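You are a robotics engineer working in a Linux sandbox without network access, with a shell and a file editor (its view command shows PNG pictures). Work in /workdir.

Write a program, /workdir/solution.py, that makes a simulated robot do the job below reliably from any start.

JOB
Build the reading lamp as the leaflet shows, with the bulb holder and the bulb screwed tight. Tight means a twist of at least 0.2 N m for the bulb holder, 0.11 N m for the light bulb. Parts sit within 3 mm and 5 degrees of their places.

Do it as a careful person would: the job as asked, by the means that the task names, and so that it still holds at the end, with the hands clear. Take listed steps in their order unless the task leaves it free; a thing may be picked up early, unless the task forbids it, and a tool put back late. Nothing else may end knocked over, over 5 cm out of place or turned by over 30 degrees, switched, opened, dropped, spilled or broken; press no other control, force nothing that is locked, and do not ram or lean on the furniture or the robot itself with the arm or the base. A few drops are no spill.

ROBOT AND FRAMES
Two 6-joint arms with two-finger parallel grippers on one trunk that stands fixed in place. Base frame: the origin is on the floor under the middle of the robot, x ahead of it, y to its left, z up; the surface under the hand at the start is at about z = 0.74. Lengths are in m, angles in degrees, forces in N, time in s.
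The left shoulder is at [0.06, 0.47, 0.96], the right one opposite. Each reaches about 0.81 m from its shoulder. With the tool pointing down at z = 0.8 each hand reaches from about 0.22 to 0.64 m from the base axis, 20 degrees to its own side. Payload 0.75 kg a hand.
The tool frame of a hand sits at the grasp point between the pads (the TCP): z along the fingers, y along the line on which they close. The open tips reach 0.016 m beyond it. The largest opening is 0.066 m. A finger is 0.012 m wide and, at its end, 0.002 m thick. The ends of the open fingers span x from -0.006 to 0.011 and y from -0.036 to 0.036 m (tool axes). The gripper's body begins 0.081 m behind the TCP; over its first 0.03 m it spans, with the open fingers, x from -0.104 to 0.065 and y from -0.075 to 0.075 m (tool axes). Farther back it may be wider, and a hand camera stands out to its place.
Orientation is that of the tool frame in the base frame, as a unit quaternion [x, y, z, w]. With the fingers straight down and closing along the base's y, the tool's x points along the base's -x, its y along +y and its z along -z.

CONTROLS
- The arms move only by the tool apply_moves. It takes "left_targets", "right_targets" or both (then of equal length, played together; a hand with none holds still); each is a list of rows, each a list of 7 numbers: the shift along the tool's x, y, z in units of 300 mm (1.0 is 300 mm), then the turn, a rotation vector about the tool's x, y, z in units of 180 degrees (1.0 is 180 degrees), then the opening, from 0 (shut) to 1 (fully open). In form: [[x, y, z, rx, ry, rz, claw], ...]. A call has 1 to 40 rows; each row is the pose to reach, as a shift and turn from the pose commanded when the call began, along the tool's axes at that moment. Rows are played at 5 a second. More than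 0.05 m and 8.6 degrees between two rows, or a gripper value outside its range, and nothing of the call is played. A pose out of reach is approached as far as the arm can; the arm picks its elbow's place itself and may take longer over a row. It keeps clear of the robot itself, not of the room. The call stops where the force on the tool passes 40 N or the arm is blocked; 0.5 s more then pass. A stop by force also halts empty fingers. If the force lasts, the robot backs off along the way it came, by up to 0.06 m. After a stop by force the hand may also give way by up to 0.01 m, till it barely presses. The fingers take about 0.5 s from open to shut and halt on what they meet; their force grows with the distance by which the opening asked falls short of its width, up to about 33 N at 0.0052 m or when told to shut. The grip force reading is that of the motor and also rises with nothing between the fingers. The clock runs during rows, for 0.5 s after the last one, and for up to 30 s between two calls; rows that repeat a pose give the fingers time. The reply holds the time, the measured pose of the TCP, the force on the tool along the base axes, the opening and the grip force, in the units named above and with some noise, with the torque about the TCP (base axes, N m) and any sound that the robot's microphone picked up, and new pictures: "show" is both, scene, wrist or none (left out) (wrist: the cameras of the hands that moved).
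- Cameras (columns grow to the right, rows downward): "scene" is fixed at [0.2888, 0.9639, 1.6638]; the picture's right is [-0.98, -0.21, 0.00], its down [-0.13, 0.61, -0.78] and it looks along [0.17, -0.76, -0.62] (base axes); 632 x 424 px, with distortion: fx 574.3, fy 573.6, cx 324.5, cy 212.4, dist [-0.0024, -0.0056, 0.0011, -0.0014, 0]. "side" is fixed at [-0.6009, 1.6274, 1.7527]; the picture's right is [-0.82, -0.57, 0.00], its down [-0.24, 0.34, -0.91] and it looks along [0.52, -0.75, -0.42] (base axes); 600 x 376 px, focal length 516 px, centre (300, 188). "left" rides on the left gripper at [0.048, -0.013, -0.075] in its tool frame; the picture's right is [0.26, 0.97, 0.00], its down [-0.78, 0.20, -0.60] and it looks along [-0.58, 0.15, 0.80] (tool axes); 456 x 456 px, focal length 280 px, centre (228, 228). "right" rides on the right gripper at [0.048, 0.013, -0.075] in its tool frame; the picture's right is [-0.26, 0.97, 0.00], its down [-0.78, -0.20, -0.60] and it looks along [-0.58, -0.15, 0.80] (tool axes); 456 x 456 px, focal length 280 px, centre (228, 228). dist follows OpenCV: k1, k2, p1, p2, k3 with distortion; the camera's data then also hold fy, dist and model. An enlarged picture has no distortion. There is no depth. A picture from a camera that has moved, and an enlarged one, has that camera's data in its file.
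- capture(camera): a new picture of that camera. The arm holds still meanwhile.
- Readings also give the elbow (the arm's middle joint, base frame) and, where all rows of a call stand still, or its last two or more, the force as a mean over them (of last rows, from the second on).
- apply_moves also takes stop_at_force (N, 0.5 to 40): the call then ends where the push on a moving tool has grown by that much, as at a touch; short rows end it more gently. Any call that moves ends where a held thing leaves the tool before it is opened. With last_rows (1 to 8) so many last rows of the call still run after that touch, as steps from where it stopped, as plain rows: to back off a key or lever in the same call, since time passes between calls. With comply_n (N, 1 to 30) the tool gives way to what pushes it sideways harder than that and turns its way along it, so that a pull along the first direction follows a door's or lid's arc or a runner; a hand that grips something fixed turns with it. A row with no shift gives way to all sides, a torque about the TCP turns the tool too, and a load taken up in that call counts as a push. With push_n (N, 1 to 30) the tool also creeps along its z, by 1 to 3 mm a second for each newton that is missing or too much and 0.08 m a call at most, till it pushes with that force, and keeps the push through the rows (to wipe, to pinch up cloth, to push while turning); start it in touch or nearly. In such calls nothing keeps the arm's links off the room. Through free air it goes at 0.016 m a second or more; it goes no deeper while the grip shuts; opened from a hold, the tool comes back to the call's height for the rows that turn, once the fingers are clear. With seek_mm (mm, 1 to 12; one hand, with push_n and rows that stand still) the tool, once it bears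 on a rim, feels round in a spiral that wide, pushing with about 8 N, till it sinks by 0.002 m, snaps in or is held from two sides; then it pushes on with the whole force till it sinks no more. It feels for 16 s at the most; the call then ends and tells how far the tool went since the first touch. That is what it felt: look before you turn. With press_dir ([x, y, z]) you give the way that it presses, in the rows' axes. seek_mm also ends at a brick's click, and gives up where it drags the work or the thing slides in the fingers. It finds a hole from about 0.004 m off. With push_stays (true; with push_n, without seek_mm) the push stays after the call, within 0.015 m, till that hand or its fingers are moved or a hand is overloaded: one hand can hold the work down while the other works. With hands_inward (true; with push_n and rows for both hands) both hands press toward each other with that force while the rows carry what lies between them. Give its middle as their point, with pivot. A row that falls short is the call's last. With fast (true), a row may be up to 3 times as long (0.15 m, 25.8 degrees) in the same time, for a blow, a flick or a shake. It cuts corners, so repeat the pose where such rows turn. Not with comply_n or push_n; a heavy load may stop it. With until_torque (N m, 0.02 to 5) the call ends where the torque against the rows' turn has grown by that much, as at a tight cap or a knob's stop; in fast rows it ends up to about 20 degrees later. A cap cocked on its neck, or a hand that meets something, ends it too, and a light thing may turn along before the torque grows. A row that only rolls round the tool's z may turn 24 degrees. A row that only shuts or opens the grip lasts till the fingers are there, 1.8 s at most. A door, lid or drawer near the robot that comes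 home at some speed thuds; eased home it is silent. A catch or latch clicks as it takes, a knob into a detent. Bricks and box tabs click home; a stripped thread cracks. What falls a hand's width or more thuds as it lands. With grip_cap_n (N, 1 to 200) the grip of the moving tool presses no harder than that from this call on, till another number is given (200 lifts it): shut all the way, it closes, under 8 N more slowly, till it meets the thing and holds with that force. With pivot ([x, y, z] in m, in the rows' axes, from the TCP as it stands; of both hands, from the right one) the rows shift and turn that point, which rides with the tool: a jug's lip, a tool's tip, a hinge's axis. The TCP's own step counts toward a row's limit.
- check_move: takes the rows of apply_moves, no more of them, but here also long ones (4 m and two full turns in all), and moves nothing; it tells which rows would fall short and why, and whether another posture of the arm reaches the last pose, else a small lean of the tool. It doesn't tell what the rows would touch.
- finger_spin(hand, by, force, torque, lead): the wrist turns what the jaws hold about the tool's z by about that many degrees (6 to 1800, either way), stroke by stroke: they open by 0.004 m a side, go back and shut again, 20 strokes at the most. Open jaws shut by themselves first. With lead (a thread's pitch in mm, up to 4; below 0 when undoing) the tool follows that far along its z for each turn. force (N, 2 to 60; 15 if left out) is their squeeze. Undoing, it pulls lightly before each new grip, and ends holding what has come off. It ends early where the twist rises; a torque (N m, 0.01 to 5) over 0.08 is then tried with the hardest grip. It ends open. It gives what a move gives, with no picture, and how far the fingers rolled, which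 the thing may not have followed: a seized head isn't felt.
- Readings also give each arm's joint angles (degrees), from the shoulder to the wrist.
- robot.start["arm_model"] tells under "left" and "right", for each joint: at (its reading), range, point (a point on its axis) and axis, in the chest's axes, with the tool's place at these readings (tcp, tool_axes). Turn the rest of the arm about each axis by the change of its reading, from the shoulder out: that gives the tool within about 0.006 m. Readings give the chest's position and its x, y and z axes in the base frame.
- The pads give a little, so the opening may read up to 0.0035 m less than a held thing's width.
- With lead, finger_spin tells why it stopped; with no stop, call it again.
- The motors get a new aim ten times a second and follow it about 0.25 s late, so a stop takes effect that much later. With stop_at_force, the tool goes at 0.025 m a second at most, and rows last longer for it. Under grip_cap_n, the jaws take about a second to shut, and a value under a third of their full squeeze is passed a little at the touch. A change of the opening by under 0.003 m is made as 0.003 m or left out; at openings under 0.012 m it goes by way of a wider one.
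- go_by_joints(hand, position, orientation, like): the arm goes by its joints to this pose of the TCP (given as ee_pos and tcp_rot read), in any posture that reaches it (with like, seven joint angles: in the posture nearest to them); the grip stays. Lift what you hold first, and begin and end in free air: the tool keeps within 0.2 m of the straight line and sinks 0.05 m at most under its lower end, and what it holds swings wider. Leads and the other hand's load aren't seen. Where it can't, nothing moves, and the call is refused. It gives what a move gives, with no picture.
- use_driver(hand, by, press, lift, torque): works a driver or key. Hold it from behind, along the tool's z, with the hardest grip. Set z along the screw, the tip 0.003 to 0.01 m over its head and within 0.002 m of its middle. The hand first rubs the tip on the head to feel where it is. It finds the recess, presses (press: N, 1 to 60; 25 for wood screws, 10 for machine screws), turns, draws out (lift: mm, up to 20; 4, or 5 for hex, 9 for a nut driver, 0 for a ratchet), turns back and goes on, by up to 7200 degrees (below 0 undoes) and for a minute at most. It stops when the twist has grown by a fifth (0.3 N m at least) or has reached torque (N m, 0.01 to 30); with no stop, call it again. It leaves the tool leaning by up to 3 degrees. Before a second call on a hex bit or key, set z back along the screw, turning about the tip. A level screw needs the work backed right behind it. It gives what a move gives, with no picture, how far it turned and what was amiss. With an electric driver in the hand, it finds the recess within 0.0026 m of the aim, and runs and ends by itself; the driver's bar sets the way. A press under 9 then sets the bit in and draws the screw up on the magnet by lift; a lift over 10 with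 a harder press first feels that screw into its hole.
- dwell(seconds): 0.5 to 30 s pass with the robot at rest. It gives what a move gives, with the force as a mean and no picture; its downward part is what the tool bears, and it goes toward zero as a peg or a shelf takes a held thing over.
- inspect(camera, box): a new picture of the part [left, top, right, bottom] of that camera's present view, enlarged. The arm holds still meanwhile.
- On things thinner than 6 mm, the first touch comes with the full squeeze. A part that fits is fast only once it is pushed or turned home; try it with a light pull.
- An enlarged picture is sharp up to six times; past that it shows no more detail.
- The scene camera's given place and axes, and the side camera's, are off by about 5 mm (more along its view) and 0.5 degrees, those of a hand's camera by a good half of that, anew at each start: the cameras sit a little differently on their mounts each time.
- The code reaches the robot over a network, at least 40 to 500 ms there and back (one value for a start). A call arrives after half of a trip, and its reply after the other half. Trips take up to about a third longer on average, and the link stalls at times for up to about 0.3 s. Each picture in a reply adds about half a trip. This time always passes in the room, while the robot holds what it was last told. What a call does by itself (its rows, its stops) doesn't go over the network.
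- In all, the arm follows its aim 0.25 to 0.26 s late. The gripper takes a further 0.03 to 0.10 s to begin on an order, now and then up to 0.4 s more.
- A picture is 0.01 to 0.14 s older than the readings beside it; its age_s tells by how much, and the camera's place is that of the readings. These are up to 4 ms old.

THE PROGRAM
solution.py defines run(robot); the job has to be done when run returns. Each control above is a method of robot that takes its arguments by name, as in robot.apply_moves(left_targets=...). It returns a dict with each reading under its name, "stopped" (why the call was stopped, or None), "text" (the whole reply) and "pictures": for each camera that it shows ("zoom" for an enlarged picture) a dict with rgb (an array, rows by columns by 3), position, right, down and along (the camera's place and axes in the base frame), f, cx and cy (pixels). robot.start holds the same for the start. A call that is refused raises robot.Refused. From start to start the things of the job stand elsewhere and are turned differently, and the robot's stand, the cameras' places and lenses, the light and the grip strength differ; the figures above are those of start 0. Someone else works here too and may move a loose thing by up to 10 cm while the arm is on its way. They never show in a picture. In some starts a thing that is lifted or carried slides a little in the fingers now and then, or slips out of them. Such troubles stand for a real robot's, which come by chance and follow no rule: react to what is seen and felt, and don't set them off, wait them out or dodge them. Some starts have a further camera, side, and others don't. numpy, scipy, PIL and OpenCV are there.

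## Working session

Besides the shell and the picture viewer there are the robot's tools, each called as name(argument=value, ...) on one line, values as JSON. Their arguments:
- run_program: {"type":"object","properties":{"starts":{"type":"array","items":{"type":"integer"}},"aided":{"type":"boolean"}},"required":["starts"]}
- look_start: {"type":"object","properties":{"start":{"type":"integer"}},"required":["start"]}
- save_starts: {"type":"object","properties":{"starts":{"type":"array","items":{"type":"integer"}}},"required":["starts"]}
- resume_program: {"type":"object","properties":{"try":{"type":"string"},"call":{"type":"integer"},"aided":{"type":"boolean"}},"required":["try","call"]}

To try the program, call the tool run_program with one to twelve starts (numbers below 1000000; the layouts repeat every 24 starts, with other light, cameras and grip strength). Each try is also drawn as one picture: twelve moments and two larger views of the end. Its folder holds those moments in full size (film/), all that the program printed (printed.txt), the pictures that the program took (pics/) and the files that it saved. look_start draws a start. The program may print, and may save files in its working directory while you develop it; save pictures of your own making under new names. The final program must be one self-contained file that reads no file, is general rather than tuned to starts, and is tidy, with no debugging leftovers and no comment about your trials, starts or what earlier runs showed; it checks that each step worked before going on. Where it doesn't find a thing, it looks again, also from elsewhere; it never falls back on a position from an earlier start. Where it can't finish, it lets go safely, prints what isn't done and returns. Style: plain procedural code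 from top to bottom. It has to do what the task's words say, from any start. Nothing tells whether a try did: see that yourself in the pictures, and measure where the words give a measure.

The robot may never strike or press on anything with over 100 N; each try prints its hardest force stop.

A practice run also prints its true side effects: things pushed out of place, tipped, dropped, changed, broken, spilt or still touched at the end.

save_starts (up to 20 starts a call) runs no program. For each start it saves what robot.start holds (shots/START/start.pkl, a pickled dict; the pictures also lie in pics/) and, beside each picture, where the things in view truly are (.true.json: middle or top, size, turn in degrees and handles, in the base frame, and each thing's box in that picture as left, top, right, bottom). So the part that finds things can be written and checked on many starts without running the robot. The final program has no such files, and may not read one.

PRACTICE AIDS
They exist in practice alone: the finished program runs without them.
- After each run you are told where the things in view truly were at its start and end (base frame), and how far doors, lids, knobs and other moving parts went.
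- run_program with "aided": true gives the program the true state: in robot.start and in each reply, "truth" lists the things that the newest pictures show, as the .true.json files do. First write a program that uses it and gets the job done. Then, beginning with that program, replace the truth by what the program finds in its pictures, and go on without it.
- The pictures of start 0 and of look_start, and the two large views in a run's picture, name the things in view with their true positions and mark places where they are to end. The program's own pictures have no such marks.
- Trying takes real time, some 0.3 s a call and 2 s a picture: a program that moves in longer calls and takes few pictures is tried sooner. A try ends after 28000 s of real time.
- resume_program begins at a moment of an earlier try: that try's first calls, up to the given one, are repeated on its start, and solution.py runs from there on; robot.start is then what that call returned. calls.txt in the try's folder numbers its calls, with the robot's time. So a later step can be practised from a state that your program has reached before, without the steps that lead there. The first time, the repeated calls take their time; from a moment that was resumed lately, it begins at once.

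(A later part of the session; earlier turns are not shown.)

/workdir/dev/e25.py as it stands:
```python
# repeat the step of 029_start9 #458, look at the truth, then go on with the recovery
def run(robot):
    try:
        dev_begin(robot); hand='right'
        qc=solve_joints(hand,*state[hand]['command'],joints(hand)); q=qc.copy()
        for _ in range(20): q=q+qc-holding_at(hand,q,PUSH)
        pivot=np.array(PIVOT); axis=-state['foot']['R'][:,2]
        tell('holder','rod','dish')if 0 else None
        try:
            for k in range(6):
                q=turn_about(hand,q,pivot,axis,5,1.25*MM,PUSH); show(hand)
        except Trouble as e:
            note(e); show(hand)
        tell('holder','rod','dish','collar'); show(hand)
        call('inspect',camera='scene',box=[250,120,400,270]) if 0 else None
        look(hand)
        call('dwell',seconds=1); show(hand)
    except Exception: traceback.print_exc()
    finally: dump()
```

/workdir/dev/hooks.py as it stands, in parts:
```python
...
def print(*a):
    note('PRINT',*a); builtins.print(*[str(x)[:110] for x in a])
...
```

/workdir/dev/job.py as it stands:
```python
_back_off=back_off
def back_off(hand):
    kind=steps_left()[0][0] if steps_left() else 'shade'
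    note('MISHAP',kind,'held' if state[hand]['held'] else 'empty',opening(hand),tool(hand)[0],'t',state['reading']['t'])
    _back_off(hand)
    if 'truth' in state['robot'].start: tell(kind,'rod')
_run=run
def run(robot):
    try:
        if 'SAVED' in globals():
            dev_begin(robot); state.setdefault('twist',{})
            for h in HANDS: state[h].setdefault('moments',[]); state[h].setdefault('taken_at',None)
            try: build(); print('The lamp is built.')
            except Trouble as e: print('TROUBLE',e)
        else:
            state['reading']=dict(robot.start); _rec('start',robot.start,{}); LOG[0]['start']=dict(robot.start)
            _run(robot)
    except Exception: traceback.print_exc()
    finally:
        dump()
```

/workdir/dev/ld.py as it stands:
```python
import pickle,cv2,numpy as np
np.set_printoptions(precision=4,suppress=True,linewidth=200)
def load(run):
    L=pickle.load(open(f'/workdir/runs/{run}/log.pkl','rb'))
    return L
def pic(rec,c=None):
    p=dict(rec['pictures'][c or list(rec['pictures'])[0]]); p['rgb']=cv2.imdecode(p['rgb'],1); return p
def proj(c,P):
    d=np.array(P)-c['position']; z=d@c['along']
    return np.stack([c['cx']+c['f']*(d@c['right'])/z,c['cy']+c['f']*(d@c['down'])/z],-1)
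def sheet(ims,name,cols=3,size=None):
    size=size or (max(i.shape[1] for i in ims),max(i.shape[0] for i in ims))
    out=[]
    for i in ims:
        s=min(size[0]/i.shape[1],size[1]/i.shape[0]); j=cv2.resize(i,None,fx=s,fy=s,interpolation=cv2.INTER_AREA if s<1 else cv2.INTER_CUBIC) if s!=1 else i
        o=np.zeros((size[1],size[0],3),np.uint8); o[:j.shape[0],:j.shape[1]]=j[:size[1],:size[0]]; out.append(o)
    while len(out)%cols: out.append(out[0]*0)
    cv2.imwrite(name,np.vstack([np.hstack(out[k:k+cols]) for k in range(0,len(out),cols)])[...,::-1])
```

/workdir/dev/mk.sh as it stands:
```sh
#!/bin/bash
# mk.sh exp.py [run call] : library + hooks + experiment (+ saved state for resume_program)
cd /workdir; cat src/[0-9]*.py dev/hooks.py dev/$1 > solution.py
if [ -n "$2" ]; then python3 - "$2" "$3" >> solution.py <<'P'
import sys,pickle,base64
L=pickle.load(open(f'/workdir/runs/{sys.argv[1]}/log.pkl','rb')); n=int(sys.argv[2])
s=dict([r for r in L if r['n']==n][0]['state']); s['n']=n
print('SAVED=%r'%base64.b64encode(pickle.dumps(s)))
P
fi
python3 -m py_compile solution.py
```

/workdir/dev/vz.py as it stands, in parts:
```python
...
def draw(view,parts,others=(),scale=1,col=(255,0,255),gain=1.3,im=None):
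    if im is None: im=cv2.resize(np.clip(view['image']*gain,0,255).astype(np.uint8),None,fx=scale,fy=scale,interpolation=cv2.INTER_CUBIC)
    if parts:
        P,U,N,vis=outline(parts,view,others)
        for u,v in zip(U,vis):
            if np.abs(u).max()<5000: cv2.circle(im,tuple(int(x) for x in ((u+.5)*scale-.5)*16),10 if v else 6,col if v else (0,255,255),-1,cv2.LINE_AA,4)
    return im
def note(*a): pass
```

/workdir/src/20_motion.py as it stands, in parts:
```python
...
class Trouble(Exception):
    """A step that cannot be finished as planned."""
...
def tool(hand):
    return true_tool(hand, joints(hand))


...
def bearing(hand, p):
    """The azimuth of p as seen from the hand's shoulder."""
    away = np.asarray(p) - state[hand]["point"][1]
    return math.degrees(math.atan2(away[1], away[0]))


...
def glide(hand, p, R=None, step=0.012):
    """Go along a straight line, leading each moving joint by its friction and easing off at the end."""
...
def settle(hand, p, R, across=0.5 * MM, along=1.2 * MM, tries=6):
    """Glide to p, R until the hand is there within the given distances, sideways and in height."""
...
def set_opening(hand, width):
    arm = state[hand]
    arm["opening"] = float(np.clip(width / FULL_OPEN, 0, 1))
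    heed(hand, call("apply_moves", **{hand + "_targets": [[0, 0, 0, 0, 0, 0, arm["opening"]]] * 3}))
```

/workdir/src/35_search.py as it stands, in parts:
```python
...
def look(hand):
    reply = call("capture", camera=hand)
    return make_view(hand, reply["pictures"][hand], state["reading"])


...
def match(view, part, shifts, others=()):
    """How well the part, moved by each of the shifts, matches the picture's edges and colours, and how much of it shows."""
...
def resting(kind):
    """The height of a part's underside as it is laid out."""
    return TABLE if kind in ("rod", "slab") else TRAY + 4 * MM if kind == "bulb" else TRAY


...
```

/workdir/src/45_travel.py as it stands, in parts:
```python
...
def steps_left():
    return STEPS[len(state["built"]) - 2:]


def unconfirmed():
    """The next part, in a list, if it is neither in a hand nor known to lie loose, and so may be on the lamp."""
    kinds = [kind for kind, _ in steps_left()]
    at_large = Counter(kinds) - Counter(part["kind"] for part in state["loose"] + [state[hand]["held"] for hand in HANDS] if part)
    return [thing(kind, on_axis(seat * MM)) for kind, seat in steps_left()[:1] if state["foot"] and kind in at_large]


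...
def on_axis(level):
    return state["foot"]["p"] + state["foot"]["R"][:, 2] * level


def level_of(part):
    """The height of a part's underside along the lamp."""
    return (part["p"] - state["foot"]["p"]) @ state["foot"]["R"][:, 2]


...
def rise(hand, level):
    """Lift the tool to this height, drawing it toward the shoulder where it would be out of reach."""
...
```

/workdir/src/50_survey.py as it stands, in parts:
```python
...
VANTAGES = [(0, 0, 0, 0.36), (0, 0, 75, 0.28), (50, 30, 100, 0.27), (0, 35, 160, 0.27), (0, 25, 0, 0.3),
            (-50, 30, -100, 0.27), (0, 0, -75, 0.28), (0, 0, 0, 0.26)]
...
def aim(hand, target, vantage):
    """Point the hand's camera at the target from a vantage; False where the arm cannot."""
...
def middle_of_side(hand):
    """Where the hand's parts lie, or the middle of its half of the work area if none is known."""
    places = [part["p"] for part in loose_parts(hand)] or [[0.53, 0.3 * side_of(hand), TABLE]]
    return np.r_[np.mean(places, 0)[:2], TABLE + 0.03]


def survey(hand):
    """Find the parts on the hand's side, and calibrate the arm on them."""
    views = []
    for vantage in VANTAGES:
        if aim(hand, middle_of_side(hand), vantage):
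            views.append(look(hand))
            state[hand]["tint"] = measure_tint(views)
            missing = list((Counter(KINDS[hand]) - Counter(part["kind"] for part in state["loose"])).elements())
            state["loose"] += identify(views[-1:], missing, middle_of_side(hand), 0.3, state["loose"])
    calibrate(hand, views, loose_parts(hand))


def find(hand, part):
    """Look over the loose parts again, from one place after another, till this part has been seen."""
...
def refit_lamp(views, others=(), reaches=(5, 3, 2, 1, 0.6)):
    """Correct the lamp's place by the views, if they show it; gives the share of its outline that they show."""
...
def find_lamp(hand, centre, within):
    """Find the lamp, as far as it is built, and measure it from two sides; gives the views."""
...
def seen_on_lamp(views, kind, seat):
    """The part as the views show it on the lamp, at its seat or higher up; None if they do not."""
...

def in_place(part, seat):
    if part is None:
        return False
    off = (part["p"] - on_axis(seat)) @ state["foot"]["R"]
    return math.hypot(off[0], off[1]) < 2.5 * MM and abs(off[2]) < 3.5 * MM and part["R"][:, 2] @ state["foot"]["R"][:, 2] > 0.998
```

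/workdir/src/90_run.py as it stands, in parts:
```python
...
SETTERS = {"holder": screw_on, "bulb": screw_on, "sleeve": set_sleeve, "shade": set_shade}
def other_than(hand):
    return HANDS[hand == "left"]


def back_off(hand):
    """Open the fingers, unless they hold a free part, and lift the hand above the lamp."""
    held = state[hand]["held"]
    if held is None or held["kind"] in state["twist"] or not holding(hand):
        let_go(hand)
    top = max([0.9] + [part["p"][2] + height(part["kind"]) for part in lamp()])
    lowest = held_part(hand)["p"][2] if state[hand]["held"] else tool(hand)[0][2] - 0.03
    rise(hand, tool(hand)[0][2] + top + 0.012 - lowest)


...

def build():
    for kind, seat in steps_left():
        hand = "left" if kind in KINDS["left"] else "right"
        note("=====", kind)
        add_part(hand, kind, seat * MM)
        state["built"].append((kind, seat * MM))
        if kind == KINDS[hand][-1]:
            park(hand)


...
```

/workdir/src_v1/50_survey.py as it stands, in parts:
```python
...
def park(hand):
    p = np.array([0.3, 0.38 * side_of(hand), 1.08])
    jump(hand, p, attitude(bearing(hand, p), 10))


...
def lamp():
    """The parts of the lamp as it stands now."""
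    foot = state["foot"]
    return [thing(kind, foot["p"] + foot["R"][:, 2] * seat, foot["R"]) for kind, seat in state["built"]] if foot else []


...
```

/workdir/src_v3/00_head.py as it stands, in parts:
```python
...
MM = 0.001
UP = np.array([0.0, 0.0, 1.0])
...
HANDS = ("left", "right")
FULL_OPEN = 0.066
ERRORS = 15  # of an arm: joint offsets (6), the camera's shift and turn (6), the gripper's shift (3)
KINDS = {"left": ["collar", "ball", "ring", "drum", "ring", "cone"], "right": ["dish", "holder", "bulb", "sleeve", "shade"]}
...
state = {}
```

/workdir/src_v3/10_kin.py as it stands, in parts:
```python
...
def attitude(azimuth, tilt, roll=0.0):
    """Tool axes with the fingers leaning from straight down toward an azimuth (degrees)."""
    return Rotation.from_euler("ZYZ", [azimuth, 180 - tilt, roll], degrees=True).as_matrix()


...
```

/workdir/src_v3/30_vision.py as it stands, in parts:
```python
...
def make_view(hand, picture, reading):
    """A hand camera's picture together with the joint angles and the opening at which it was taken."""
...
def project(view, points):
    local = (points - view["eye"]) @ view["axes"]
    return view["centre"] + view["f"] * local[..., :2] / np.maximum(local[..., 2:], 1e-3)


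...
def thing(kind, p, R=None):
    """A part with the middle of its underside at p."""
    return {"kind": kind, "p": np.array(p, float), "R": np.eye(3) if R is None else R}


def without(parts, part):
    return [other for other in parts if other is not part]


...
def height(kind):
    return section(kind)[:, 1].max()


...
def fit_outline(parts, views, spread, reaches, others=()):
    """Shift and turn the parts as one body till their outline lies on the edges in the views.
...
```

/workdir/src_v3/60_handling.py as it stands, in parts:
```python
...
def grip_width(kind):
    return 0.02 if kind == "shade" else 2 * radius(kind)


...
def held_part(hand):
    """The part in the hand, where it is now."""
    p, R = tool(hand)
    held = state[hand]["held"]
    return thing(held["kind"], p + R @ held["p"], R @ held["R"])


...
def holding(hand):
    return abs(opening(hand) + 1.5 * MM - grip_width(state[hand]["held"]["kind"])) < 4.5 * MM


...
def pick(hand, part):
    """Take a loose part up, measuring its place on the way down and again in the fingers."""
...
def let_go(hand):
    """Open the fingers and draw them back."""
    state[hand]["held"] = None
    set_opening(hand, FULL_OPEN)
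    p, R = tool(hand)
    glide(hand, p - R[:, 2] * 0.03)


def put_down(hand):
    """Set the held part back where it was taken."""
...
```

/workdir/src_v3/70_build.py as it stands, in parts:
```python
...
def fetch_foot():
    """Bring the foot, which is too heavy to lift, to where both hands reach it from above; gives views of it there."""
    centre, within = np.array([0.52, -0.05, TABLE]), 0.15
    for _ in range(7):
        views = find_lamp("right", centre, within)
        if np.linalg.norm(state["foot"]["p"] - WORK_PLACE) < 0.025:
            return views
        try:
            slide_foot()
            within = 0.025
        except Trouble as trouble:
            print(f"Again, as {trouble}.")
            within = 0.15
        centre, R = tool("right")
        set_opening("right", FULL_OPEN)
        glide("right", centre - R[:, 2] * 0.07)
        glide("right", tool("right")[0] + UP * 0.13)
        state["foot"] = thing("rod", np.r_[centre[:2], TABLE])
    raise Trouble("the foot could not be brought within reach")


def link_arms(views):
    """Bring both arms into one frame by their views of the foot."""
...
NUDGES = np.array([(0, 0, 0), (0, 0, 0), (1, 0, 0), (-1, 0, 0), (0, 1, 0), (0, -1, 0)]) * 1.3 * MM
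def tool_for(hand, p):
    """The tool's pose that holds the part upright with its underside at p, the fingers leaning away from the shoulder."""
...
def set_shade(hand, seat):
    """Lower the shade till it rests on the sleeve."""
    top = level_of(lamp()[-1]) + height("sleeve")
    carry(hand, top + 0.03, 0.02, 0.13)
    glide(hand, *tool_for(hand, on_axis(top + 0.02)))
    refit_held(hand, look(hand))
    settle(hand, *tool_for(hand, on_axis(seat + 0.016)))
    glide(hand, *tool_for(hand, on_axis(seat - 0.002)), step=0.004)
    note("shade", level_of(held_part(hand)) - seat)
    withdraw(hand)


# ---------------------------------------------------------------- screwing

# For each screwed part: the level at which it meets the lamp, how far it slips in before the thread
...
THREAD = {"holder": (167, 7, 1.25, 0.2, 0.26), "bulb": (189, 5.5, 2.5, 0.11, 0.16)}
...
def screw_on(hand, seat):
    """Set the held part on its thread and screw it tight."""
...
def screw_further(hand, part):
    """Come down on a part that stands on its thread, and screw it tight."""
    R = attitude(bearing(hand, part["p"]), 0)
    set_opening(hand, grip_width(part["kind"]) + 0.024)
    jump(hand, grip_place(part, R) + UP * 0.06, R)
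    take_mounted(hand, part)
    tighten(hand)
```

```bash
cd /workdir; python3 - <<'E'
def sub(f,a,b):
    s=open(f).read(); assert s.count(a)==1,(f,a,s.count(a)); open(f,'w').write(s.replace(a,b))
sub('src/70_build.py','''        centre, R = tool("right")
        set_opening("right", FULL_OPEN)
        glide("right", centre - R[:, 2] * 0.07)
        glide("right", tool("right")[0] + UP * 0.13)
''','''        centre = tool("right")[0]
        set_opening("right", FULL_OPEN)
        rise("right", 0.96)
''')
sub('src/50_survey.py','''    views = []
    for vantage in VANTAGES:
        if aim(hand, middle_of_side(hand), vantage):''','''    views = []
    state["loose"] = [part for part in state["loose"] if part["kind"] not in KINDS[hand]]
    state[hand]["errors"] = np.zeros(ERRORS)
    for vantage in VANTAGES:
        if aim(hand, middle_of_side(hand), vantage):''')
sub('src/50_survey.py','abs(off[2]) < 3.5 * MM','abs(off[2]) < 4 * MM')
sub('src/70_build.py','''# ---------------------------------------------------------------- screwing
''','''def take_off(hand, part):
    """Lift a part that sits wrongly off the lamp again."""
    home, top = state[hand]["taken_at"], max(each["p"][2] + height(each["kind"]) for each in lamp())
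    state["loose"].append(part)
    try:
        pick(hand, part)
    finally:
        state["loose"], state[hand]["taken_at"] = without(state["loose"], part), home
    rise(hand, tool(hand)[0][2] + top + 0.02 - held_part(hand)["p"][2])


# ---------------------------------------------------------------- screwing
''')
s=open('src/90_run.py').read()
a=s.index('def back_off'); b=s.index('def build')
s=s[:a]+'''def lose(kind, near):
    """Count a part among the loose ones again, to be looked for near a place."""
    state["twist"].pop(kind, None)
    state["loose"].append(thing(kind, np.r_[near[:2], resting(kind)]))


def back_off(hand):
    """Open the fingers, unless they hold a free part, and lift the hand above the lamp."""
    held, here = state[hand]["held"], tool(hand)[0]
    if held and not holding(hand) and np.linalg.norm((here - state["foot"]["p"])[:2]) > 0.05:
        lose(held["kind"], here)
    if held is None or held["kind"] in state["twist"] or not holding(hand):
        let_go(hand)
    top = max([0.9] + [part["p"][2] + height(part["kind"]) for part in lamp() + unconfirmed()])
    lowest = held_part(hand)["p"][2] if state[hand]["held"] else tool(hand)[0][2] - 0.03
    rise(hand, tool(hand)[0][2] + top + 0.012 - lowest)


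def take_stock(hand, kind, seat, start_over):
    """After a mishap, get clear and see where the lamp and the part are; gives the part if it is on the lamp."""
    back_off(hand)
    if state[hand]["held"]:
        if start_over:
            put_down(hand)
        park(hand)
        find_lamp(other_than(hand), state["foot"]["p"], 0.025)
        park(other_than(hand))
    elif unconfirmed():
        mounted = seen_on_lamp(find_lamp(hand, state["foot"]["p"], 0.025), kind, seat)
        if mounted:
            return mounted
        lose(kind, state["foot"]["p"])
    return None


def is_done(part, seat):
    return in_place(part, seat) and (part["kind"] not in THREAD or state["twist"].get(part["kind"], 0) >= THREAD[part["kind"]][3])


def add_part(hand, kind, seat):
    """Put a part on the lamp and see that it is in its place; after a mishap, look again and go on from there."""
    for attempt in range(10):
        try:
            mounted = take_stock(hand, kind, seat, attempt % 3 == 0) if attempt else None
            if is_done(mounted, seat):
                return
            if mounted and kind in THREAD:
                screw_further(hand, mounted)
            else:
                if mounted:
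                    take_off(hand, mounted)
                elif not state[hand]["held"]:
                    part = next((part for part in state["loose"] if part["kind"] == kind), None)
                    if part is None:
                        raise Trouble(f"the {kind} has not been seen")
                    find(hand, part)
                    pick(hand, part)
                SETTERS.get(kind, thread_on)(hand, seat)
            if is_done(seen_on_lamp([look(hand)], kind, seat), seat):
                return
        except Trouble as trouble:
            print(f"Looking again, as {trouble}.")
    raise Trouble(f"the {kind} could not be put in its place")


def patiently(hand, step, *arguments):
    """Take a step, and after a mishap take it again."""
    for _ in range(2):
        try:
            return step(*arguments)
        except Trouble as trouble:
            print(f"Looking again, as {trouble}.")
            back_off(hand)
    return step(*arguments)


def get_ready():
    """Calibrate the arms, find the parts, and bring the foot within reach of both hands."""
    for hand in HANDS:
        park(hand)
    for hand in HANDS:
        patiently(hand, survey, hand)
        park(hand)
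    seen = [(patiently("right", fetch_foot), lamp())]
    park("right")
    seen.append((patiently("left", find_lamp, "left", state["foot"]["p"], 0.05), lamp()))
    link_arms(seen)


'''+s[b:]
open('src/90_run.py','w').write(s)
sub('src/70_build.py','''    R = attitude(bearing(hand, part["p"]), 0)
    set_opening(hand, grip_width(part["kind"]) + 0.024)''','''    R = attitude(bearing(hand, part["p"]), 0)
    state["twist"].setdefault(part["kind"], 0.0)
    set_opening(hand, grip_width(part["kind"]) + 0.024)''')
E
sed -i 's/np.array(PIVOT)/np.array([0.2938,-0.0836,0.9161])/' dev/e25.py; dev/mk.sh e25.py 029_start9 457
```

```text
(no output)
```

resume_program(try="029_start9", call=457, aided=true)

```text
start 9: the program ran to its end; ended at 806 s after 9 calls; force stops 0; side effects: lamp holder is still touched; picture: runs/030_start9/film.png
truly, at the start (base frame, m): lamp foot middle [0.548, -0.036, 0.823], turned -94.0 degrees; brass collar middle [0.58, 0.171, 0.752], turned -3.0 degrees; cherry ball middle [0.685, 0.256, 0.764], turned -3.0 degrees; brass ring middle [0.48, 0.176, 0.751], turned -3.0 degrees; marble drum middle [0.68, 0.167, 0.758], turned -3.0 degrees; brass ring middle [0.585, 0.261, 0.751], turned -3.0 degrees; cherry cone middle [0.485, 0.266, 0.76], turned -3.0 degrees; brass dish middle [0.455, -0.3, 0.753], turned 0.0 degrees; opal sleeve middle [0.535, -0.3, 0.794], turned 0.0 degrees; lamp shade middle [0.648, -0.35, 0.775], turned 0.0 degrees; bulb holder middle [0.53, -0.4, 0.763], turned 0.0 degrees; light bulb middle [0.465, -0.4, 0.779], turned 0.0 degrees; grey bead tray middle [0.583, 0.216, 0.747], turned -93.0 degrees
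truly, at the end (base frame, m): lamp foot middle [0.285, -0.085, 0.823], turned -79.0 degrees; brass collar middle [0.285, -0.084, 0.776], turned -42.0 degrees; cherry ball middle [0.285, -0.085, 0.8], turned -54.0 degrees; brass ring middle [0.285, -0.085, 0.823], turned -38.0 degrees; marble drum middle [0.285, -0.085, 0.84], turned -51.0 degrees; brass ring middle [0.285, -0.085, 0.858], turned -54.0 degrees; cherry cone middle [0.285, -0.085, 0.877], turned -51.0 degrees; brass dish middle [0.285, -0.085, 0.898], turned 28.0 degrees; opal sleeve middle [0.535, -0.3, 0.794], turned 0.0 degrees; lamp shade middle [0.648, -0.35, 0.775], turned 0.0 degrees; bulb holder middle [0.285, -0.085, 0.912], turned 32.0 degrees; light bulb middle [0.465, -0.4, 0.779], turned 0.0 degrees; divider holder middle [0.385, 0.615, 0.748], turned -90.0 degrees; grey shade tray middle [0.57, -0.35, 0.752], turned -90.0 degrees
```

```bash
cd /workdir; cut -c1-220 runs/030_start9/notes.txt
```

```text
  #458  t 798.7 right p [ 0.2919 -0.0849  0.933 ] F [-3.3, -5.2, 12.7] M [-0.19, -0.15, 0.23] w 0.0244 g 32.5 q [57.2, 21.4, 0.0, 85.6, 2.9, 77.6, 24.3]
  #459  t 799.7 right p [ 0.2918 -0.0848  0.933 ] F [-3.5, -6.2, 13.1] M [-0.03, -0.05, 0.27] w 0.0244 g 33.1 q [57.2, 21.4, 0.0, 85.6, 3.0, 77.6, 28.8]
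  #460  t 800.8 right p [ 0.2919 -0.0848  0.9329] F [-4.9, -7.9, 8.7] M [0.28, -0.16, 0.32] w 0.0244 g 33.0 q [57.2, 21.4, 0.0, 85.5, 3.0, 77.6, 33.7]
  #461  t 801.8 right p [ 0.292  -0.0847  0.9329] F [-5.7, -10.2, 9.7] M [0.51, -0.16, 0.32] w 0.0244 g 32.8 q [57.2, 21.4, 0.0, 85.5, 3.0, 77.7, 38.8]
  #462  t 802.9 right p [ 0.292  -0.0846  0.9328] F [1.1, 1.3, 18.2] M [-0.21, 0.11, 0.43] w 0.0244 g 33.5 q [57.2, 21.4, 0.0, 85.5, 3.1, 77.6, 43.3]
  #463  t 803.9 right p [ 0.2922 -0.0846  0.9328] F [-3.4, -6.2, 10.8] M [0.23, -0.14, 0.46] w 0.0244 g 33.2 q [57.2, 21.4, 0.0, 85.5, 3.1, 77.6, 48.1]
  #464 TRUE {'name': 'bulb holder', 'centre': [0.285, -0.085, 0.912], 'yaw': 33.0, 'tilt': 0, 'foot_top_z': [0.895, 0.929]}
  #464 TRUE {'name': 'lamp foot', 'centre': [0.285, -0.085, 0.823], 'yaw': -79.0, 'tilt': 0, 'foot_top_z': [0.74, 0.907]}
  #464 TRUE {'name': 'brass dish', 'centre': [0.285, -0.085, 0.898], 'yaw': 29.0, 'tilt': 0, 'foot_top_z': [0.891, 0.905]}
  #464 TRUE {'name': 'brass collar', 'centre': [0.285, -0.084, 0.776], 'yaw': -42.0, 'tilt': 0, 'foot_top_z': [0.77, 0.782]}
  #464  t 803.9 right p [ 0.2922 -0.0846  0.9328] F [-3.4, -6.2, 10.8] M [0.23, -0.14, 0.46] w 0.0244 g 33.2 q [57.2, 21.4, 0.0, 85.5, 3.1, 77.6, 48.1]
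  #466  t 806.0 right p [ 0.2922 -0.0846  0.9327] F [-2.8, -5.1, 12.4] M [0.16, -0.25, 0.21] w 0.0244 g 32.3 q [57.2, 21.4, 0.0, 85.5, 3.1, 77.6, 49.1]
```

```bash
cd /workdir; python3 - <<'E'
def sub(f,a,b):
    s=open(f).read(); assert s.count(a)==1,(f,a,s.count(a)); open(f,'w').write(s.replace(a,b))
sub('src/90_run.py','''    if held and not holding(hand) and np''','''    if held and held["kind"] in state["twist"]:
        state["twist"][held["kind"]] = 0.0
    if held and not holding(hand) and np''')
E
cat dev/job.py > dev/e26.py; cat >> dev/e26.py <<'E'
_first=[1]
def _fail(hand,seat):
    if _first: _first.pop(); raise Trouble('a test says so')
    screw_on(hand,seat)
SETTERS['holder']=_fail
_n=Counter(); _is_done=is_done
def is_done(part,seat):
    ok=_is_done(part,seat)
    if part and part['kind'] in('sleeve','shade') and not _n[part['kind']]: return False
    return ok
_take_off=take_off
def take_off(hand,part):
    note('TAKE OFF',part['kind']); _n[part['kind']]+=1; _take_off(hand,part)
E
dev/mk.sh e26.py 029_start9 457
```

```text
(no output)
```

resume_program(try="029_start9", call=457, aided=true)

```text
start 9: the program ran to its end; ended at 1716 s after 571 calls; force stops 0; side effects: none; picture: runs/031_start9/film.png
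truly, at the start (base frame, m): lamp foot middle [0.548, -0.036, 0.823], turned -94.0 degrees; brass collar middle [0.58, 0.171, 0.752], turned -3.0 degrees; cherry ball middle [0.685, 0.256, 0.764], turned -3.0 degrees; brass ring middle [0.48, 0.176, 0.751], turned -3.0 degrees; marble drum middle [0.68, 0.167, 0.758], turned -3.0 degrees; brass ring middle [0.585, 0.261, 0.751], turned -3.0 degrees; cherry cone middle [0.485, 0.266, 0.76], turned -3.0 degrees; brass dish middle [0.455, -0.3, 0.753], turned 0.0 degrees; opal sleeve middle [0.535, -0.3, 0.794], turned 0.0 degrees; lamp shade middle [0.648, -0.35, 0.775], turned 0.0 degrees; bulb holder middle [0.53, -0.4, 0.763], turned 0.0 degrees; light bulb middle [0.465, -0.4, 0.779], turned 0.0 degrees; grey bead tray middle [0.583, 0.216, 0.747], turned -93.0 degrees
truly, at the end (base frame, m): lamp foot middle [0.285, -0.084, 0.823], turned -79.0 degrees; brass collar middle [0.285, -0.084, 0.776], turned -42.0 degrees; cherry ball middle [0.285, -0.084, 0.8], turned -54.0 degrees; brass ring middle [0.285, -0.084, 0.823], turned -38.0 degrees; marble drum middle [0.285, -0.084, 0.84], turned -51.0 degrees; brass ring middle [0.285, -0.084, 0.858], turned -54.0 degrees; cherry cone middle [0.285, -0.084, 0.877], turned -51.0 degrees; brass dish middle [0.285, -0.084, 0.898], turned 28.0 degrees; opal sleeve middle [0.285, -0.084, 0.943], turned 39.0 degrees; lamp shade middle [0.284, -0.084, 0.991], turned 48.0 degrees; bulb holder middle [0.285, -0.084, 0.912], turned 43.0 degrees; light bulb middle [0.285, -0.084, 0.945], turned 52.0 degrees; divider middle [0.385, 0.543, 0.784], turned -90.0 degrees; divider middle [0.385, 0.591, 0.784], turned -90.0 degrees; spindle middle [0.495, 0.54, 0.796], turned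 0.0 degrees; divider middle [0.385, 0.639, 0.784], turned -90.0 degrees
Looking again, as a test says so.
TROUBLE the shade could not be put in its place
```

```bash
cd /workdir; grep -v -E "refit|held|stroke|regrip" runs/031_start9/notes.txt | cut -c1-180; cat runs/031_start9/printed.txt
```

```text
  #457 ===== holder
  #457 PRINT Looking again, as a test says so.
  #461 TRUE {'name': 'bulb holder', 'centre': [0.285, -0.085, 0.912], 'yaw': 61.0, 'tilt': 0, 'foot_top_z': [0.895, 0.929]}
  #461 TRUE {'name': 'lamp foot', 'centre': [0.285, -0.085, 0.823], 'yaw': -79.0, 'tilt': 0, 'foot_top_z': [0.74, 0.907]}
  #463 lamp found [ 0.2951 -0.0834  0.7398]
  #465 lamp found [ 0.2949 -0.0834  0.7393]
  #465 on lamp holder 0.7508 [-0.0001 -0.0001  0.0014] [-0.0983 -0.1058]
  #477 screwed holder 0.28 0.04 0.1579
  #481 on lamp holder 0.7044 [-0.     -0.      0.0012] [0.2112 0.5913]
  #481 ===== bulb
  #498 lamp 0.6666 [ 0.2933 -0.0844  0.9709]
  #500 lamp 0.6183 [ 0.2934 -0.085   0.9334] [ 0.3625 -0.3976]
  #502 lamp 0.5896 [ 0.2931 -0.085   0.9337] [ 0.4663 -0.3749]
  #505 in 0.0062 0.0055
  #626 screwed bulb 0.16 0.04 0.174
  #630 on lamp bulb 0.9415 [0.0005 0.0002 0.0006] [0.216  0.2189]
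  #630 ===== sleeve
  #645 lamp 0.7615 [ 0.2935 -0.0843  0.9973]
  #647 lamp 0.7417 [ 0.2931 -0.0849  0.9768] [ 0.131  -0.6538]
  #650 lamp 0.8015 [ 0.2931 -0.084   0.9091] [ 0.0991 -0.6316]
  #653 in 0.0117 0.01
  #657 on lamp sleeve 0.8143 [-0.0002 -0.0007 -0.0029] [0.0301 0.1458]
  #657 MISHAP sleeve empty 0.066 [ 0.2931 -0.0825  1.0407] t 1097.2
  #660 TRUE {'name': 'opal sleeve', 'centre': [0.285, -0.085, 0.943], 'yaw': 40.0, 'tilt': 0, 'foot_top_z': [0.895, 0.991]}
  #660 TRUE {'name': 'lamp foot', 'centre': [0.285, -0.084, 0.823], 'yaw': -79.0, 'tilt': 0, 'foot_top_z': [0.74, 0.907]}
  #662 lamp found [ 0.2949 -0.0823  0.7409]
  #664 lamp found [ 0.2951 -0.0824  0.7394]
  #664 on lamp sleeve 0.8553 [-0.0006 -0.0012  0.0008] [-0.22   -0.3592]
  #664 TAKE OFF sleeve
  #678 lamp 0.733 [ 0.2935 -0.0839  0.9967]
  #680 lamp 0.7247 [ 0.2932 -0.085   0.9764] [ 0.1328 -0.7389]
  #683 lamp 0.6847 [ 0.2932 -0.0838  0.9093] [ 0.1512 -0.5889]
  #690 in 0.0116 0.01
  #694 on lamp sleeve 0.7287 [ 0.0006  0.0005 -0.0024] [-0.2072 -0.0362]
  #694 ===== shade
  #715 lamp 0.7381 [ 0.2934 -0.086   1.0253]
  #719 shade -0.0023
  #723 MISHAP shade empty 0.0657 [ 0.2782 -0.109   1.0666] t 1207.8
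  #726 TRUE {'name': 'lamp shade', 'centre': [0.284, -0.086, 0.991], 'yaw': 45.0, 'tilt': 0, 'foot_top_z': [0.963, 1.02]}
  #726 TRUE {'name': 'lamp foot', 'centre': [0.285, -0.084, 0.823], 'yaw': -79.0, 'tilt': 0, 'foot_top_z': [0.74, 0.907]}
  #728 lamp found [ 0.2951 -0.0821  0.7398]
  #730 lamp found [ 0.2952 -0.0819  0.7385]
  #730 on lamp shade 0.7221 [-0.0022 -0.0027  0.0031] [-0.4618 -0.3911]
  #730 TAKE OFF shade
  #747 lamp 0.6937 [ 0.2917 -0.0827  1.0196]
  #753 shade 0.004
  #757 MISHAP shade empty 0.066 [ 0.2749 -0.1061  1.0667] t 1264.6
  #760 TRUE {'name': 'lamp shade', 'centre': [0.284, -0.084, 0.991], 'yaw': 46.0, 'tilt': 0, 'foot_top_z': [0.963, 1.02]}
  #760 TRUE {'name': 'lamp foot', 'centre': [0.285, -0.084, 0.823], 'yaw': -79.0, 'tilt': 0, 'foot_top_z': [0.74, 0.907]}
  #762 lamp found [ 0.295  -0.0823  0.7401]
  #764 lamp found [ 0.295  -0.0819  0.7386]
  #764 on lamp shade 0.7961 [-0.0029 -0.0016  0.0032] [-0.4371 -0.3213]
  #764 TAKE OFF shade
  #779 lamp 0.6845 [ 0.2923 -0.0831  1.0199]
  #785 shade 0.0036
  #789 MISHAP shade empty 0.066 [ 0.2752 -0.105   1.0662] t 1317.9
  #792 TRUE {'name': 'lamp shade', 'centre': [0.284, -0.084, 0.991], 'yaw': 47.0, 'tilt': 0, 'foot_top_z': [0.963, 1.02]}
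  #792 TRUE {'name': 'lamp foot', 'centre': [0.285, -0.084, 0.823], 'yaw': -79.0, 'tilt': 0, 'foot_top_z': [0.74, 0.907]}
  #794 lamp found [ 0.2952 -0.082   0.7388]
  #796 lamp found [ 0.295  -0.0817  0.7382]
  #796 on lamp shade 0.7908 [-0.0028 -0.0017  0.0033] [-0.5008 -0.4081]
  #796 TAKE OFF shade
  #812 lamp 0.6941 [ 0.2923 -0.0826  1.0194]
  #819 shade 0.0038
  #823 MISHAP shade empty 0.0657 [ 0.2765 -0.1047  1.0677] t 1374.5
  #826 TRUE {'name': 'lamp shade', 'centre': [0.284, -0.084, 0.991], 'yaw': 47.0, 'tilt': 0, 'foot_top_z': [0.963, 1.02]}
  #826 TRUE {'name': 'lamp foot', 'centre': [0.285, -0.084, 0.823], 'yaw': -79.0, 'tilt': 0, 'foot_top_z': [0.74, 0.907]}
  #828 lamp found [ 0.2954 -0.0818  0.739 ]
  #830 lamp found [ 0.2953 -0.0816  0.7384]
  #830 on lamp shade 0.775 [-0.0028 -0.0012  0.0033] [-0.3761 -0.4082]
  #830 TAKE OFF shade
  #846 lamp 0.7483 [ 0.2919 -0.0826  1.0194]
  #853 shade 0.0041
  #857 MISHAP shade empty 0.0657 [ 0.2742 -0.1052  1.0673] t 1430.6
  #860 TRUE {'name': 'lamp shade', 'centre': [0.284, -0.084, 0.991], 'yaw': 47.0, 'tilt': 0, 'foot_top_z': [0.963, 1.02]}
  #860 TRUE {'name': 'lamp foot', 'centre': [0.285, -0.084, 0.823], 'yaw': -79.0, 'tilt': 0, 'foot_top_z': [0.74, 0.907]}
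  #862 lamp found [ 0.295  -0.082   0.7403]
  #864 lamp found [ 0.2953 -0.0818  0.7382]
  #864 on lamp shade 0.6966 [-0.0029 -0.0016  0.0034] [-0.4706 -0.5424]
  #864 TAKE OFF shade
  #878 lamp 0.7024 [ 0.2915 -0.0801  1.0196]
  #887 shade 0.0133
  #891 MISHAP shade empty 0.066 [ 0.2718 -0.1045  1.0775] t 1487.3
  #894 TRUE {'name': 'lamp shade', 'centre': [0.286, -0.086, 0.991], 'yaw': 48.0, 'tilt': 0, 'foot_top_z': [0.963, 1.02]}
  #894 TRUE {'name': 'lamp foot', 'centre': [0.285, -0.084, 0.823], 'yaw': -79.0, 'tilt': 0, 'foot_top_z': [0.74, 0.907]}
  #896 lamp found [ 0.2953 -0.0822  0.7399]
  #898 lamp found [ 0.2954 -0.082   0.7382]
  #898 on lamp shade 0.7649 [-0.0011 -0.003   0.0034] [-0.4454 -0.6678]
  #898 TAKE OFF shade
  #917 lamp 0.7667 [ 0.2921 -0.0824  1.0191]
  #922 shade 0.0043
  #926 MISHAP shade empty 0.066 [ 0.2751 -0.1082  1.0665] t 1546.0
  #929 TRUE {'name': 'lamp shade', 'centre': [0.284, -0.084, 0.991], 'yaw': 49.0, 'tilt': 0, 'foot_top_z': [0.963, 1.02]}
  #929 TRUE {'name': 'lamp foot', 'centre': [0.285, -0.084, 0.823], 'yaw': -79.0, 'tilt': 0, 'foot_top_z': [0.74, 0.907]}
  #931 lamp found [ 0.2953 -0.082   0.7394]
  #933 lamp found [ 0.2952 -0.0816  0.7384]
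  #933 on lamp shade 0.7802 [-0.0029 -0.0014  0.0033] [-0.4155 -0.4684]
  #933 TAKE OFF shade
  #948 lamp 0.7746 [ 0.2917 -0.0825  1.0192]
  #955 shade 0.0044
  #959 MISHAP shade empty 0.0657 [ 0.2773 -0.105   1.0677] t 1600.3
  #962 TRUE {'name': 'lamp shade', 'centre': [0.284, -0.084, 0.991], 'yaw': 48.0, 'tilt': 0, 'foot_top_z': [0.963, 1.02]}
  #962 TRUE {'name': 'lamp foot', 'centre': [0.285, -0.084, 0.823], 'yaw': -79.0, 'tilt': 0, 'foot_top_z': [0.74, 0.907]}
  #964 lamp found [ 0.2957 -0.0819  0.7392]
  #966 lamp found [ 0.2957 -0.0817  0.7377]
  #966 on lamp shade 0.7778 [-0.003  -0.002   0.0038] [-0.5289 -0.5603]
  #966 TAKE OFF shade
  #986 lamp 0.7385 [ 0.2921 -0.0817  1.0188]
  #991 shade 0.0055
  #995 MISHAP shade empty 0.066 [ 0.2716 -0.1071  1.0693] t 1660.7
  #998 TRUE {'name': 'lamp shade', 'centre': [0.285, -0.083, 0.991], 'yaw': 49.0, 'tilt': 0, 'foot_top_z': [0.963, 1.02]}
  #998 TRUE {'name': 'lamp foot', 'centre': [0.285, -0.084, 0.823], 'yaw': -79.0, 'tilt': 0, 'foot_top_z': [0.74, 0.907]}
  #1000 lamp found [ 0.2953 -0.0819  0.7394]
  #1002 lamp found [ 0.2952 -0.0816  0.738 ]
  #1002 on lamp shade 0.7768 [-0.0024 -0.0007  0.0036] [-0.6367 -0.5371]
  #1002 TAKE OFF shade
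  #1018 lamp 0.7217 [ 0.2924 -0.083   1.0191]
  #1024 shade 0.0048
  #1028 PRINT TROUBLE the shade could not be put in its place
Looking again, as a test says so.
TROUBLE the shade could not be put in its place
```

```bash
cd /workdir/dev; cat > t36.py <<'E'
from vz import *
import copy
def fitpart(views,kind,seat):
    sh=refit_lamp(views, [thing(kind, on_axis(seat))])
    part = thing(kind, on_axis(seat), state["foot"]["R"])
    lifts = np.arange(0, max(height("rod") - seat, 0.024), 1.5 * MM)[:, None] * part["R"][:, 2]
    part["p"] += lifts[sum(match(view, part, lifts, lamp())[0] for view in views).argmax()]
    aside, lean = (1.5 * MM, 0.04) if kind in ("sleeve", "shade") else (0.4 * MM, 0.01)
    (part,), share = fit_outline([part], views, [aside, aside, 2 * MM, lean, lean, 1e-5], np.array([4, 2.5, 1.5, 1, 0.6]) * MM, lamp())
    return '%.2f %.2f %s %.1f'%(sh,share,np.round((part['p']-on_axis(seat))*1e3,1),np.degrees(np.arccos(part['R'][:,2]@state['foot']['R'][:,2])))
for run in ['031_start9']+[f'029_start{s}' for s in (0,2,4,5,6,10,11,12,13)]:
    L={r['n']:r for r in load(run)}; state['solids']={}
    ns=[int(l.split()[0][1:]) for l in open(f'/workdir/runs/{run}/notes.txt') if 'lamp search' in l or 'lamp found' in l]
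    ns=ns[-4:] if run[:3]=='029' else ns[:6]
    r=L[ns[0]]; state.update(copy.deepcopy(r['state'])); 
    kind,seat=steps_left()[0]; seat*=MM
    for n in ns:
        r=L[n]; state.update(copy.deepcopy(r['state'])); state['reading']=r; h=r['args']['camera']
        kind,seat=steps_left()[0]; seat*=MM
        v=make_view(h,pic(r),r); refit_lamp([v],unconfirmed(),(12,8,5,3,2))
        print(run,n,kind,fitpart([v],kind,seat))
E
timeout 570 python3 t36.py
```

```text
031_start9 463 holder 0.79 0.75 [-0.  -0.   0.9] 0.1
031_start9 465 holder 0.73 0.76 [0.  0.  1.3] 0.1
031_start9 662 sleeve 0.82 0.90 [-0.6 -1.   0. ] 0.2
031_start9 664 sleeve 0.79 0.82 [ 0.1 -0.4  0.7] 1.2
031_start9 728 shade 0.70 0.82 [-1.4 -3.6  2.7] 0.5
031_start9 730 shade 0.75 0.78 [-2.2 -2.8  1.9] 0.5
029_start0 611 holder 0.71 0.69 [0.1 0.  0.8] 0.3
029_start0 613 holder 0.65 0.79 [ 0.1 -0.   0.4] 0.0
029_start0 615 holder 0.63 0.74 [-0.1  0.1  0.2] 0.0
029_start0 617 holder 0.69 0.75 [ 0.   0.  -0.1] 0.0
029_start2 773 shade 0.71 0.83 [ 0.  -0.8  1.4] 0.2
029_start2 775 shade 0.63 0.73 [-1.8 -1.7  1. ] 0.6
029_start2 777 shade 0.66 0.80 [-0.8 -1.1  0.3] 0.3
029_start2 779 shade 0.61 0.75 [-0.7 -0.4  0.8] 0.9
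029_start4 819 shade 0.81 0.82 [-0.9 -1.7  1.1] 0.5
029_start4 821 shade 0.64 0.78 [-2.2 -1.8  2.4] 1.2
029_start4 823 shade 0.62 0.79 [-1.5 -1.4  0.9] 0.2
029_start4 825 shade 0.68 0.74 [-1.4  0.1  0.2] 1.1
029_start5 751 shade 0.68 0.78 [-0.4 -1.1  0.9] 0.6
029_start5 753 shade 0.68 0.69 [-2.1 -1.8  0.9] 0.9
029_start5 755 shade 0.63 0.79 [-1.9 -2.2  0.5] 0.6
029_start5 757 shade 0.61 0.78 [-1.2  0.2 -0.3] 1.4
029_start6 761 shade 0.86 0.85 [ 0.2 -0.1  2.5] 0.3
029_start6 763 shade 0.72 0.79 [-0.9 -1.3  2.4] 0.8
029_start6 765 shade 0.73 0.78 [-0.5 -1.4  1.4] 0.3
029_start6 767 shade 0.70 0.83 [-0.5  0.2  0.5] 1.1
029_start10 770 shade 0.68 0.84 [-0.7  0.8  3.5] 0.4
029_start10 772 shade 0.62 0.77 [-0.8  0.7  1. ] 0.9
029_start10 774 shade 0.66 0.77 [-0.3  0.7  0.5] 0.4
029_start10 776 shade 0.67 0.75 [-0.7  1.3  0.3] 0.8
029_start11 767 shade 0.70 0.84 [-1.2  1.   2.4] 0.2
029_start11 769 shade 0.59 0.84 [-1.4  0.4  1.8] 1.3
029_start11 771 shade 0.63 0.77 [-1.4  0.3  1.3] 0.3
029_start11 773 shade 0.65 0.79 [-1.2  1.2 -0. ] 0.7
029_start12 748 shade 0.71 0.84 [-1.9 -2.1  0.2] 0.6
029_start12 750 shade 0.65 0.73 [-3.  -1.1  1.5] 0.5
029_start12 752 shade 0.67 0.78 [-2.3 -0.9  1.1] 0.3
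029_start12 754 shade 0.61 0.60 [-1.6  0.  -0.6] 0.3
029_start13 561 holder 0.73 0.73 [-0.1  0.4  1.5] 0.1
029_start13 563 holder 0.70 0.78 [-0.2  0.2  1.3] 0.1
029_start13 565 holder 0.74 0.81 [-0.2  0.1  1.5] 0.0
029_start13 567 holder 0.74 0.78 [-0.2  0.1  0.5] 0.0
```

```bash
cd /workdir/dev; python3 - <<'E'
from vz import *
import json
T=json.load(open(glob.glob('/workdir/shots/0/pics/*scene*.true.json')[0]))
for t in (T if isinstance(T,list) else T['things']): print({k:v for k,v in t.items() if k!='box'})
import copy
L={r['n']:r for r in load('031_start9')}; state['solids']={}
ims=[]
for n in (728,730):
    r=L[n]; state.update(copy.deepcopy(r['state'])); state['reading']=r
    v=make_view('right',pic(r),r); refit_lamp([v],unconfirmed(),(12,8,5,3,2)); refit_lamp([v],unconfirmed())
    im=draw(v,lamp()+unconfirmed(),scale=3,gain=1.5)
    c=(project(v,on_axis(.17))*3).astype(int); y0=max(c[1]-400,0); x0=max(c[0]-340,0)
    ims.append(im[y0:y0+800,x0:x0+680])
sheet(ims,'a.png',cols=2)
E
```

```text
{'name': 'lamp foot', 'centre': [0.544, -0.106, 0.823], 'size': [0.12, 0.12, 0.167], 'yaw': -114.0, 'tilt': 0, 'foot_top_z': [0.74, 0.907]}
{'name': 'brass collar', 'centre': [0.542, 0.194, 0.752], 'size': [0.052, 0.052, 0.012], 'yaw': -7.0, 'tilt': 0, 'foot_top_z': [0.746, 0.758]}
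{'name': 'cherry ball', 'centre': [0.653, 0.271, 0.764], 'size': [0.044, 0.044, 0.036], 'yaw': -7.0, 'tilt': 0, 'foot_top_z': [0.746, 0.782]}
{'name': 'brass ring', 'centre': [0.443, 0.206, 0.751], 'size': [0.034, 0.034, 0.01], 'yaw': -7.0, 'tilt': 0, 'foot_top_z': [0.746, 0.756]}
{'name': 'marble drum', 'centre': [0.642, 0.182, 0.758], 'size': [0.044, 0.044, 0.025], 'yaw': -7.0, 'tilt': 0, 'foot_top_z': [0.746, 0.771]}
{'name': 'brass ring', 'centre': [0.553, 0.283, 0.751], 'size': [0.034, 0.034, 0.01], 'yaw': -7.0, 'tilt': 0, 'foot_top_z': [0.746, 0.756]}
{'name': 'cherry cone', 'centre': [0.454, 0.295, 0.76], 'size': [0.042, 0.042, 0.028], 'yaw': -7.0, 'tilt': 0, 'foot_top_z': [0.746, 0.774]}
{'name': 'brass dish', 'centre': [0.457, -0.321, 0.753], 'size': [0.059, 0.059, 0.014], 'yaw': 3.0, 'tilt': 0, 'foot_top_z': [0.746, 0.76]}
{'name': 'opal sleeve', 'centre': [0.537, -0.317, 0.794], 'size': [0.05, 0.05, 0.096], 'yaw': 3.0, 'tilt': 0, 'foot_top_z': [0.746, 0.842]}
{'name': 'lamp shade', 'centre': [0.652, -0.362, 0.775], 'size': [0.132, 0.132, 0.057], 'yaw': 3.0, 'tilt': 0, 'foot_top_z': [0.746, 0.803]}
{'name': 'bulb holder', 'centre': [0.537, -0.417, 0.763], 'size': [0.026, 0.026, 0.034], 'yaw': 3.0, 'tilt': 0, 'foot_top_z': [0.746, 0.78]}
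{'name': 'light bulb', 'centre': [0.472, -0.42, 0.779], 'size': [0.032, 0.032, 0.059], 'yaw': 3.0, 'tilt': 0, 'foot_top_z': [0.75, 0.809]}
{'name': 'grey bead tray', 'centre': [0.548, 0.239, 0.747], 'size': [0.2, 0.31, 0.014], 'yaw': -97.0, 'tilt': 0, 'foot_top_z': [0.74, 0.754]}
```

View /workdir/dev/a.png

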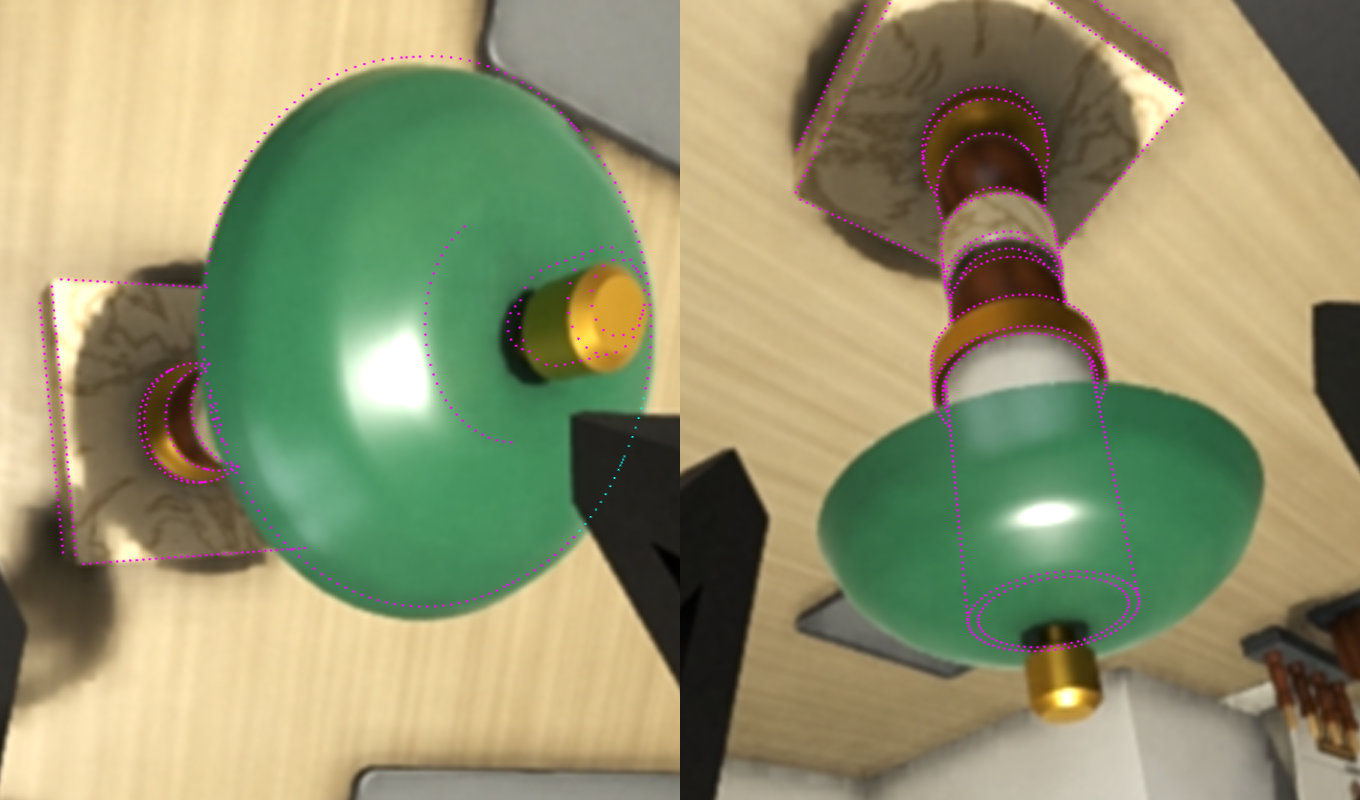

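```bash
cd /workdir; python3 - <<'E'
def sub(f,a,b):
    s=open(f).read(); assert s.count(a)==1,(f,a,s.count(a)); open(f,'w').write(s.replace(a,b))
sub('src/50_survey.py','''def in_place(part, seat):
    if part is None:''','''def in_place(part, seat):
    """Whether the part is down in its seat, which centres it, and not caught on a rim."""
    if part is None:''')
sub('src/50_survey.py','''math.hypot(off[0], off[1]) < 2.5 * MM and abs(off[2]) < 4 * MM and part["R"][:, 2] @ state["foot"]["R"][:, 2] > 0.998''','''np.abs(off).max() < 5 * MM and part["R"][:, 2] @ state["foot"]["R"][:, 2] > math.cos(math.radians(4))''')
sub('src/70_build.py','''    settle(hand, *tool_for(hand, on_axis(seat + 0.016)))
    glide(hand, *tool_for(hand, on_axis(seat - 0.002)), step=0.004)
    note("shade", level_of(held_part(hand)) - seat)
''','''    for nudge in NUDGES[1:] * 1.5:
        settle(hand, *tool_for(hand, on_axis(seat + 0.02) + nudge))
        glide(hand, *tool_for(hand, on_axis(seat - 0.002) + nudge), step=0.004)
        note("shade", level_of(held_part(hand)) - seat)
        if level_of(held_part(hand)) < seat + 0.008:
            break
        glide(hand, tool(hand)[0] + UP * 0.008)
''')
E
dev/mk.sh job.py
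```

```text
(no output)
```

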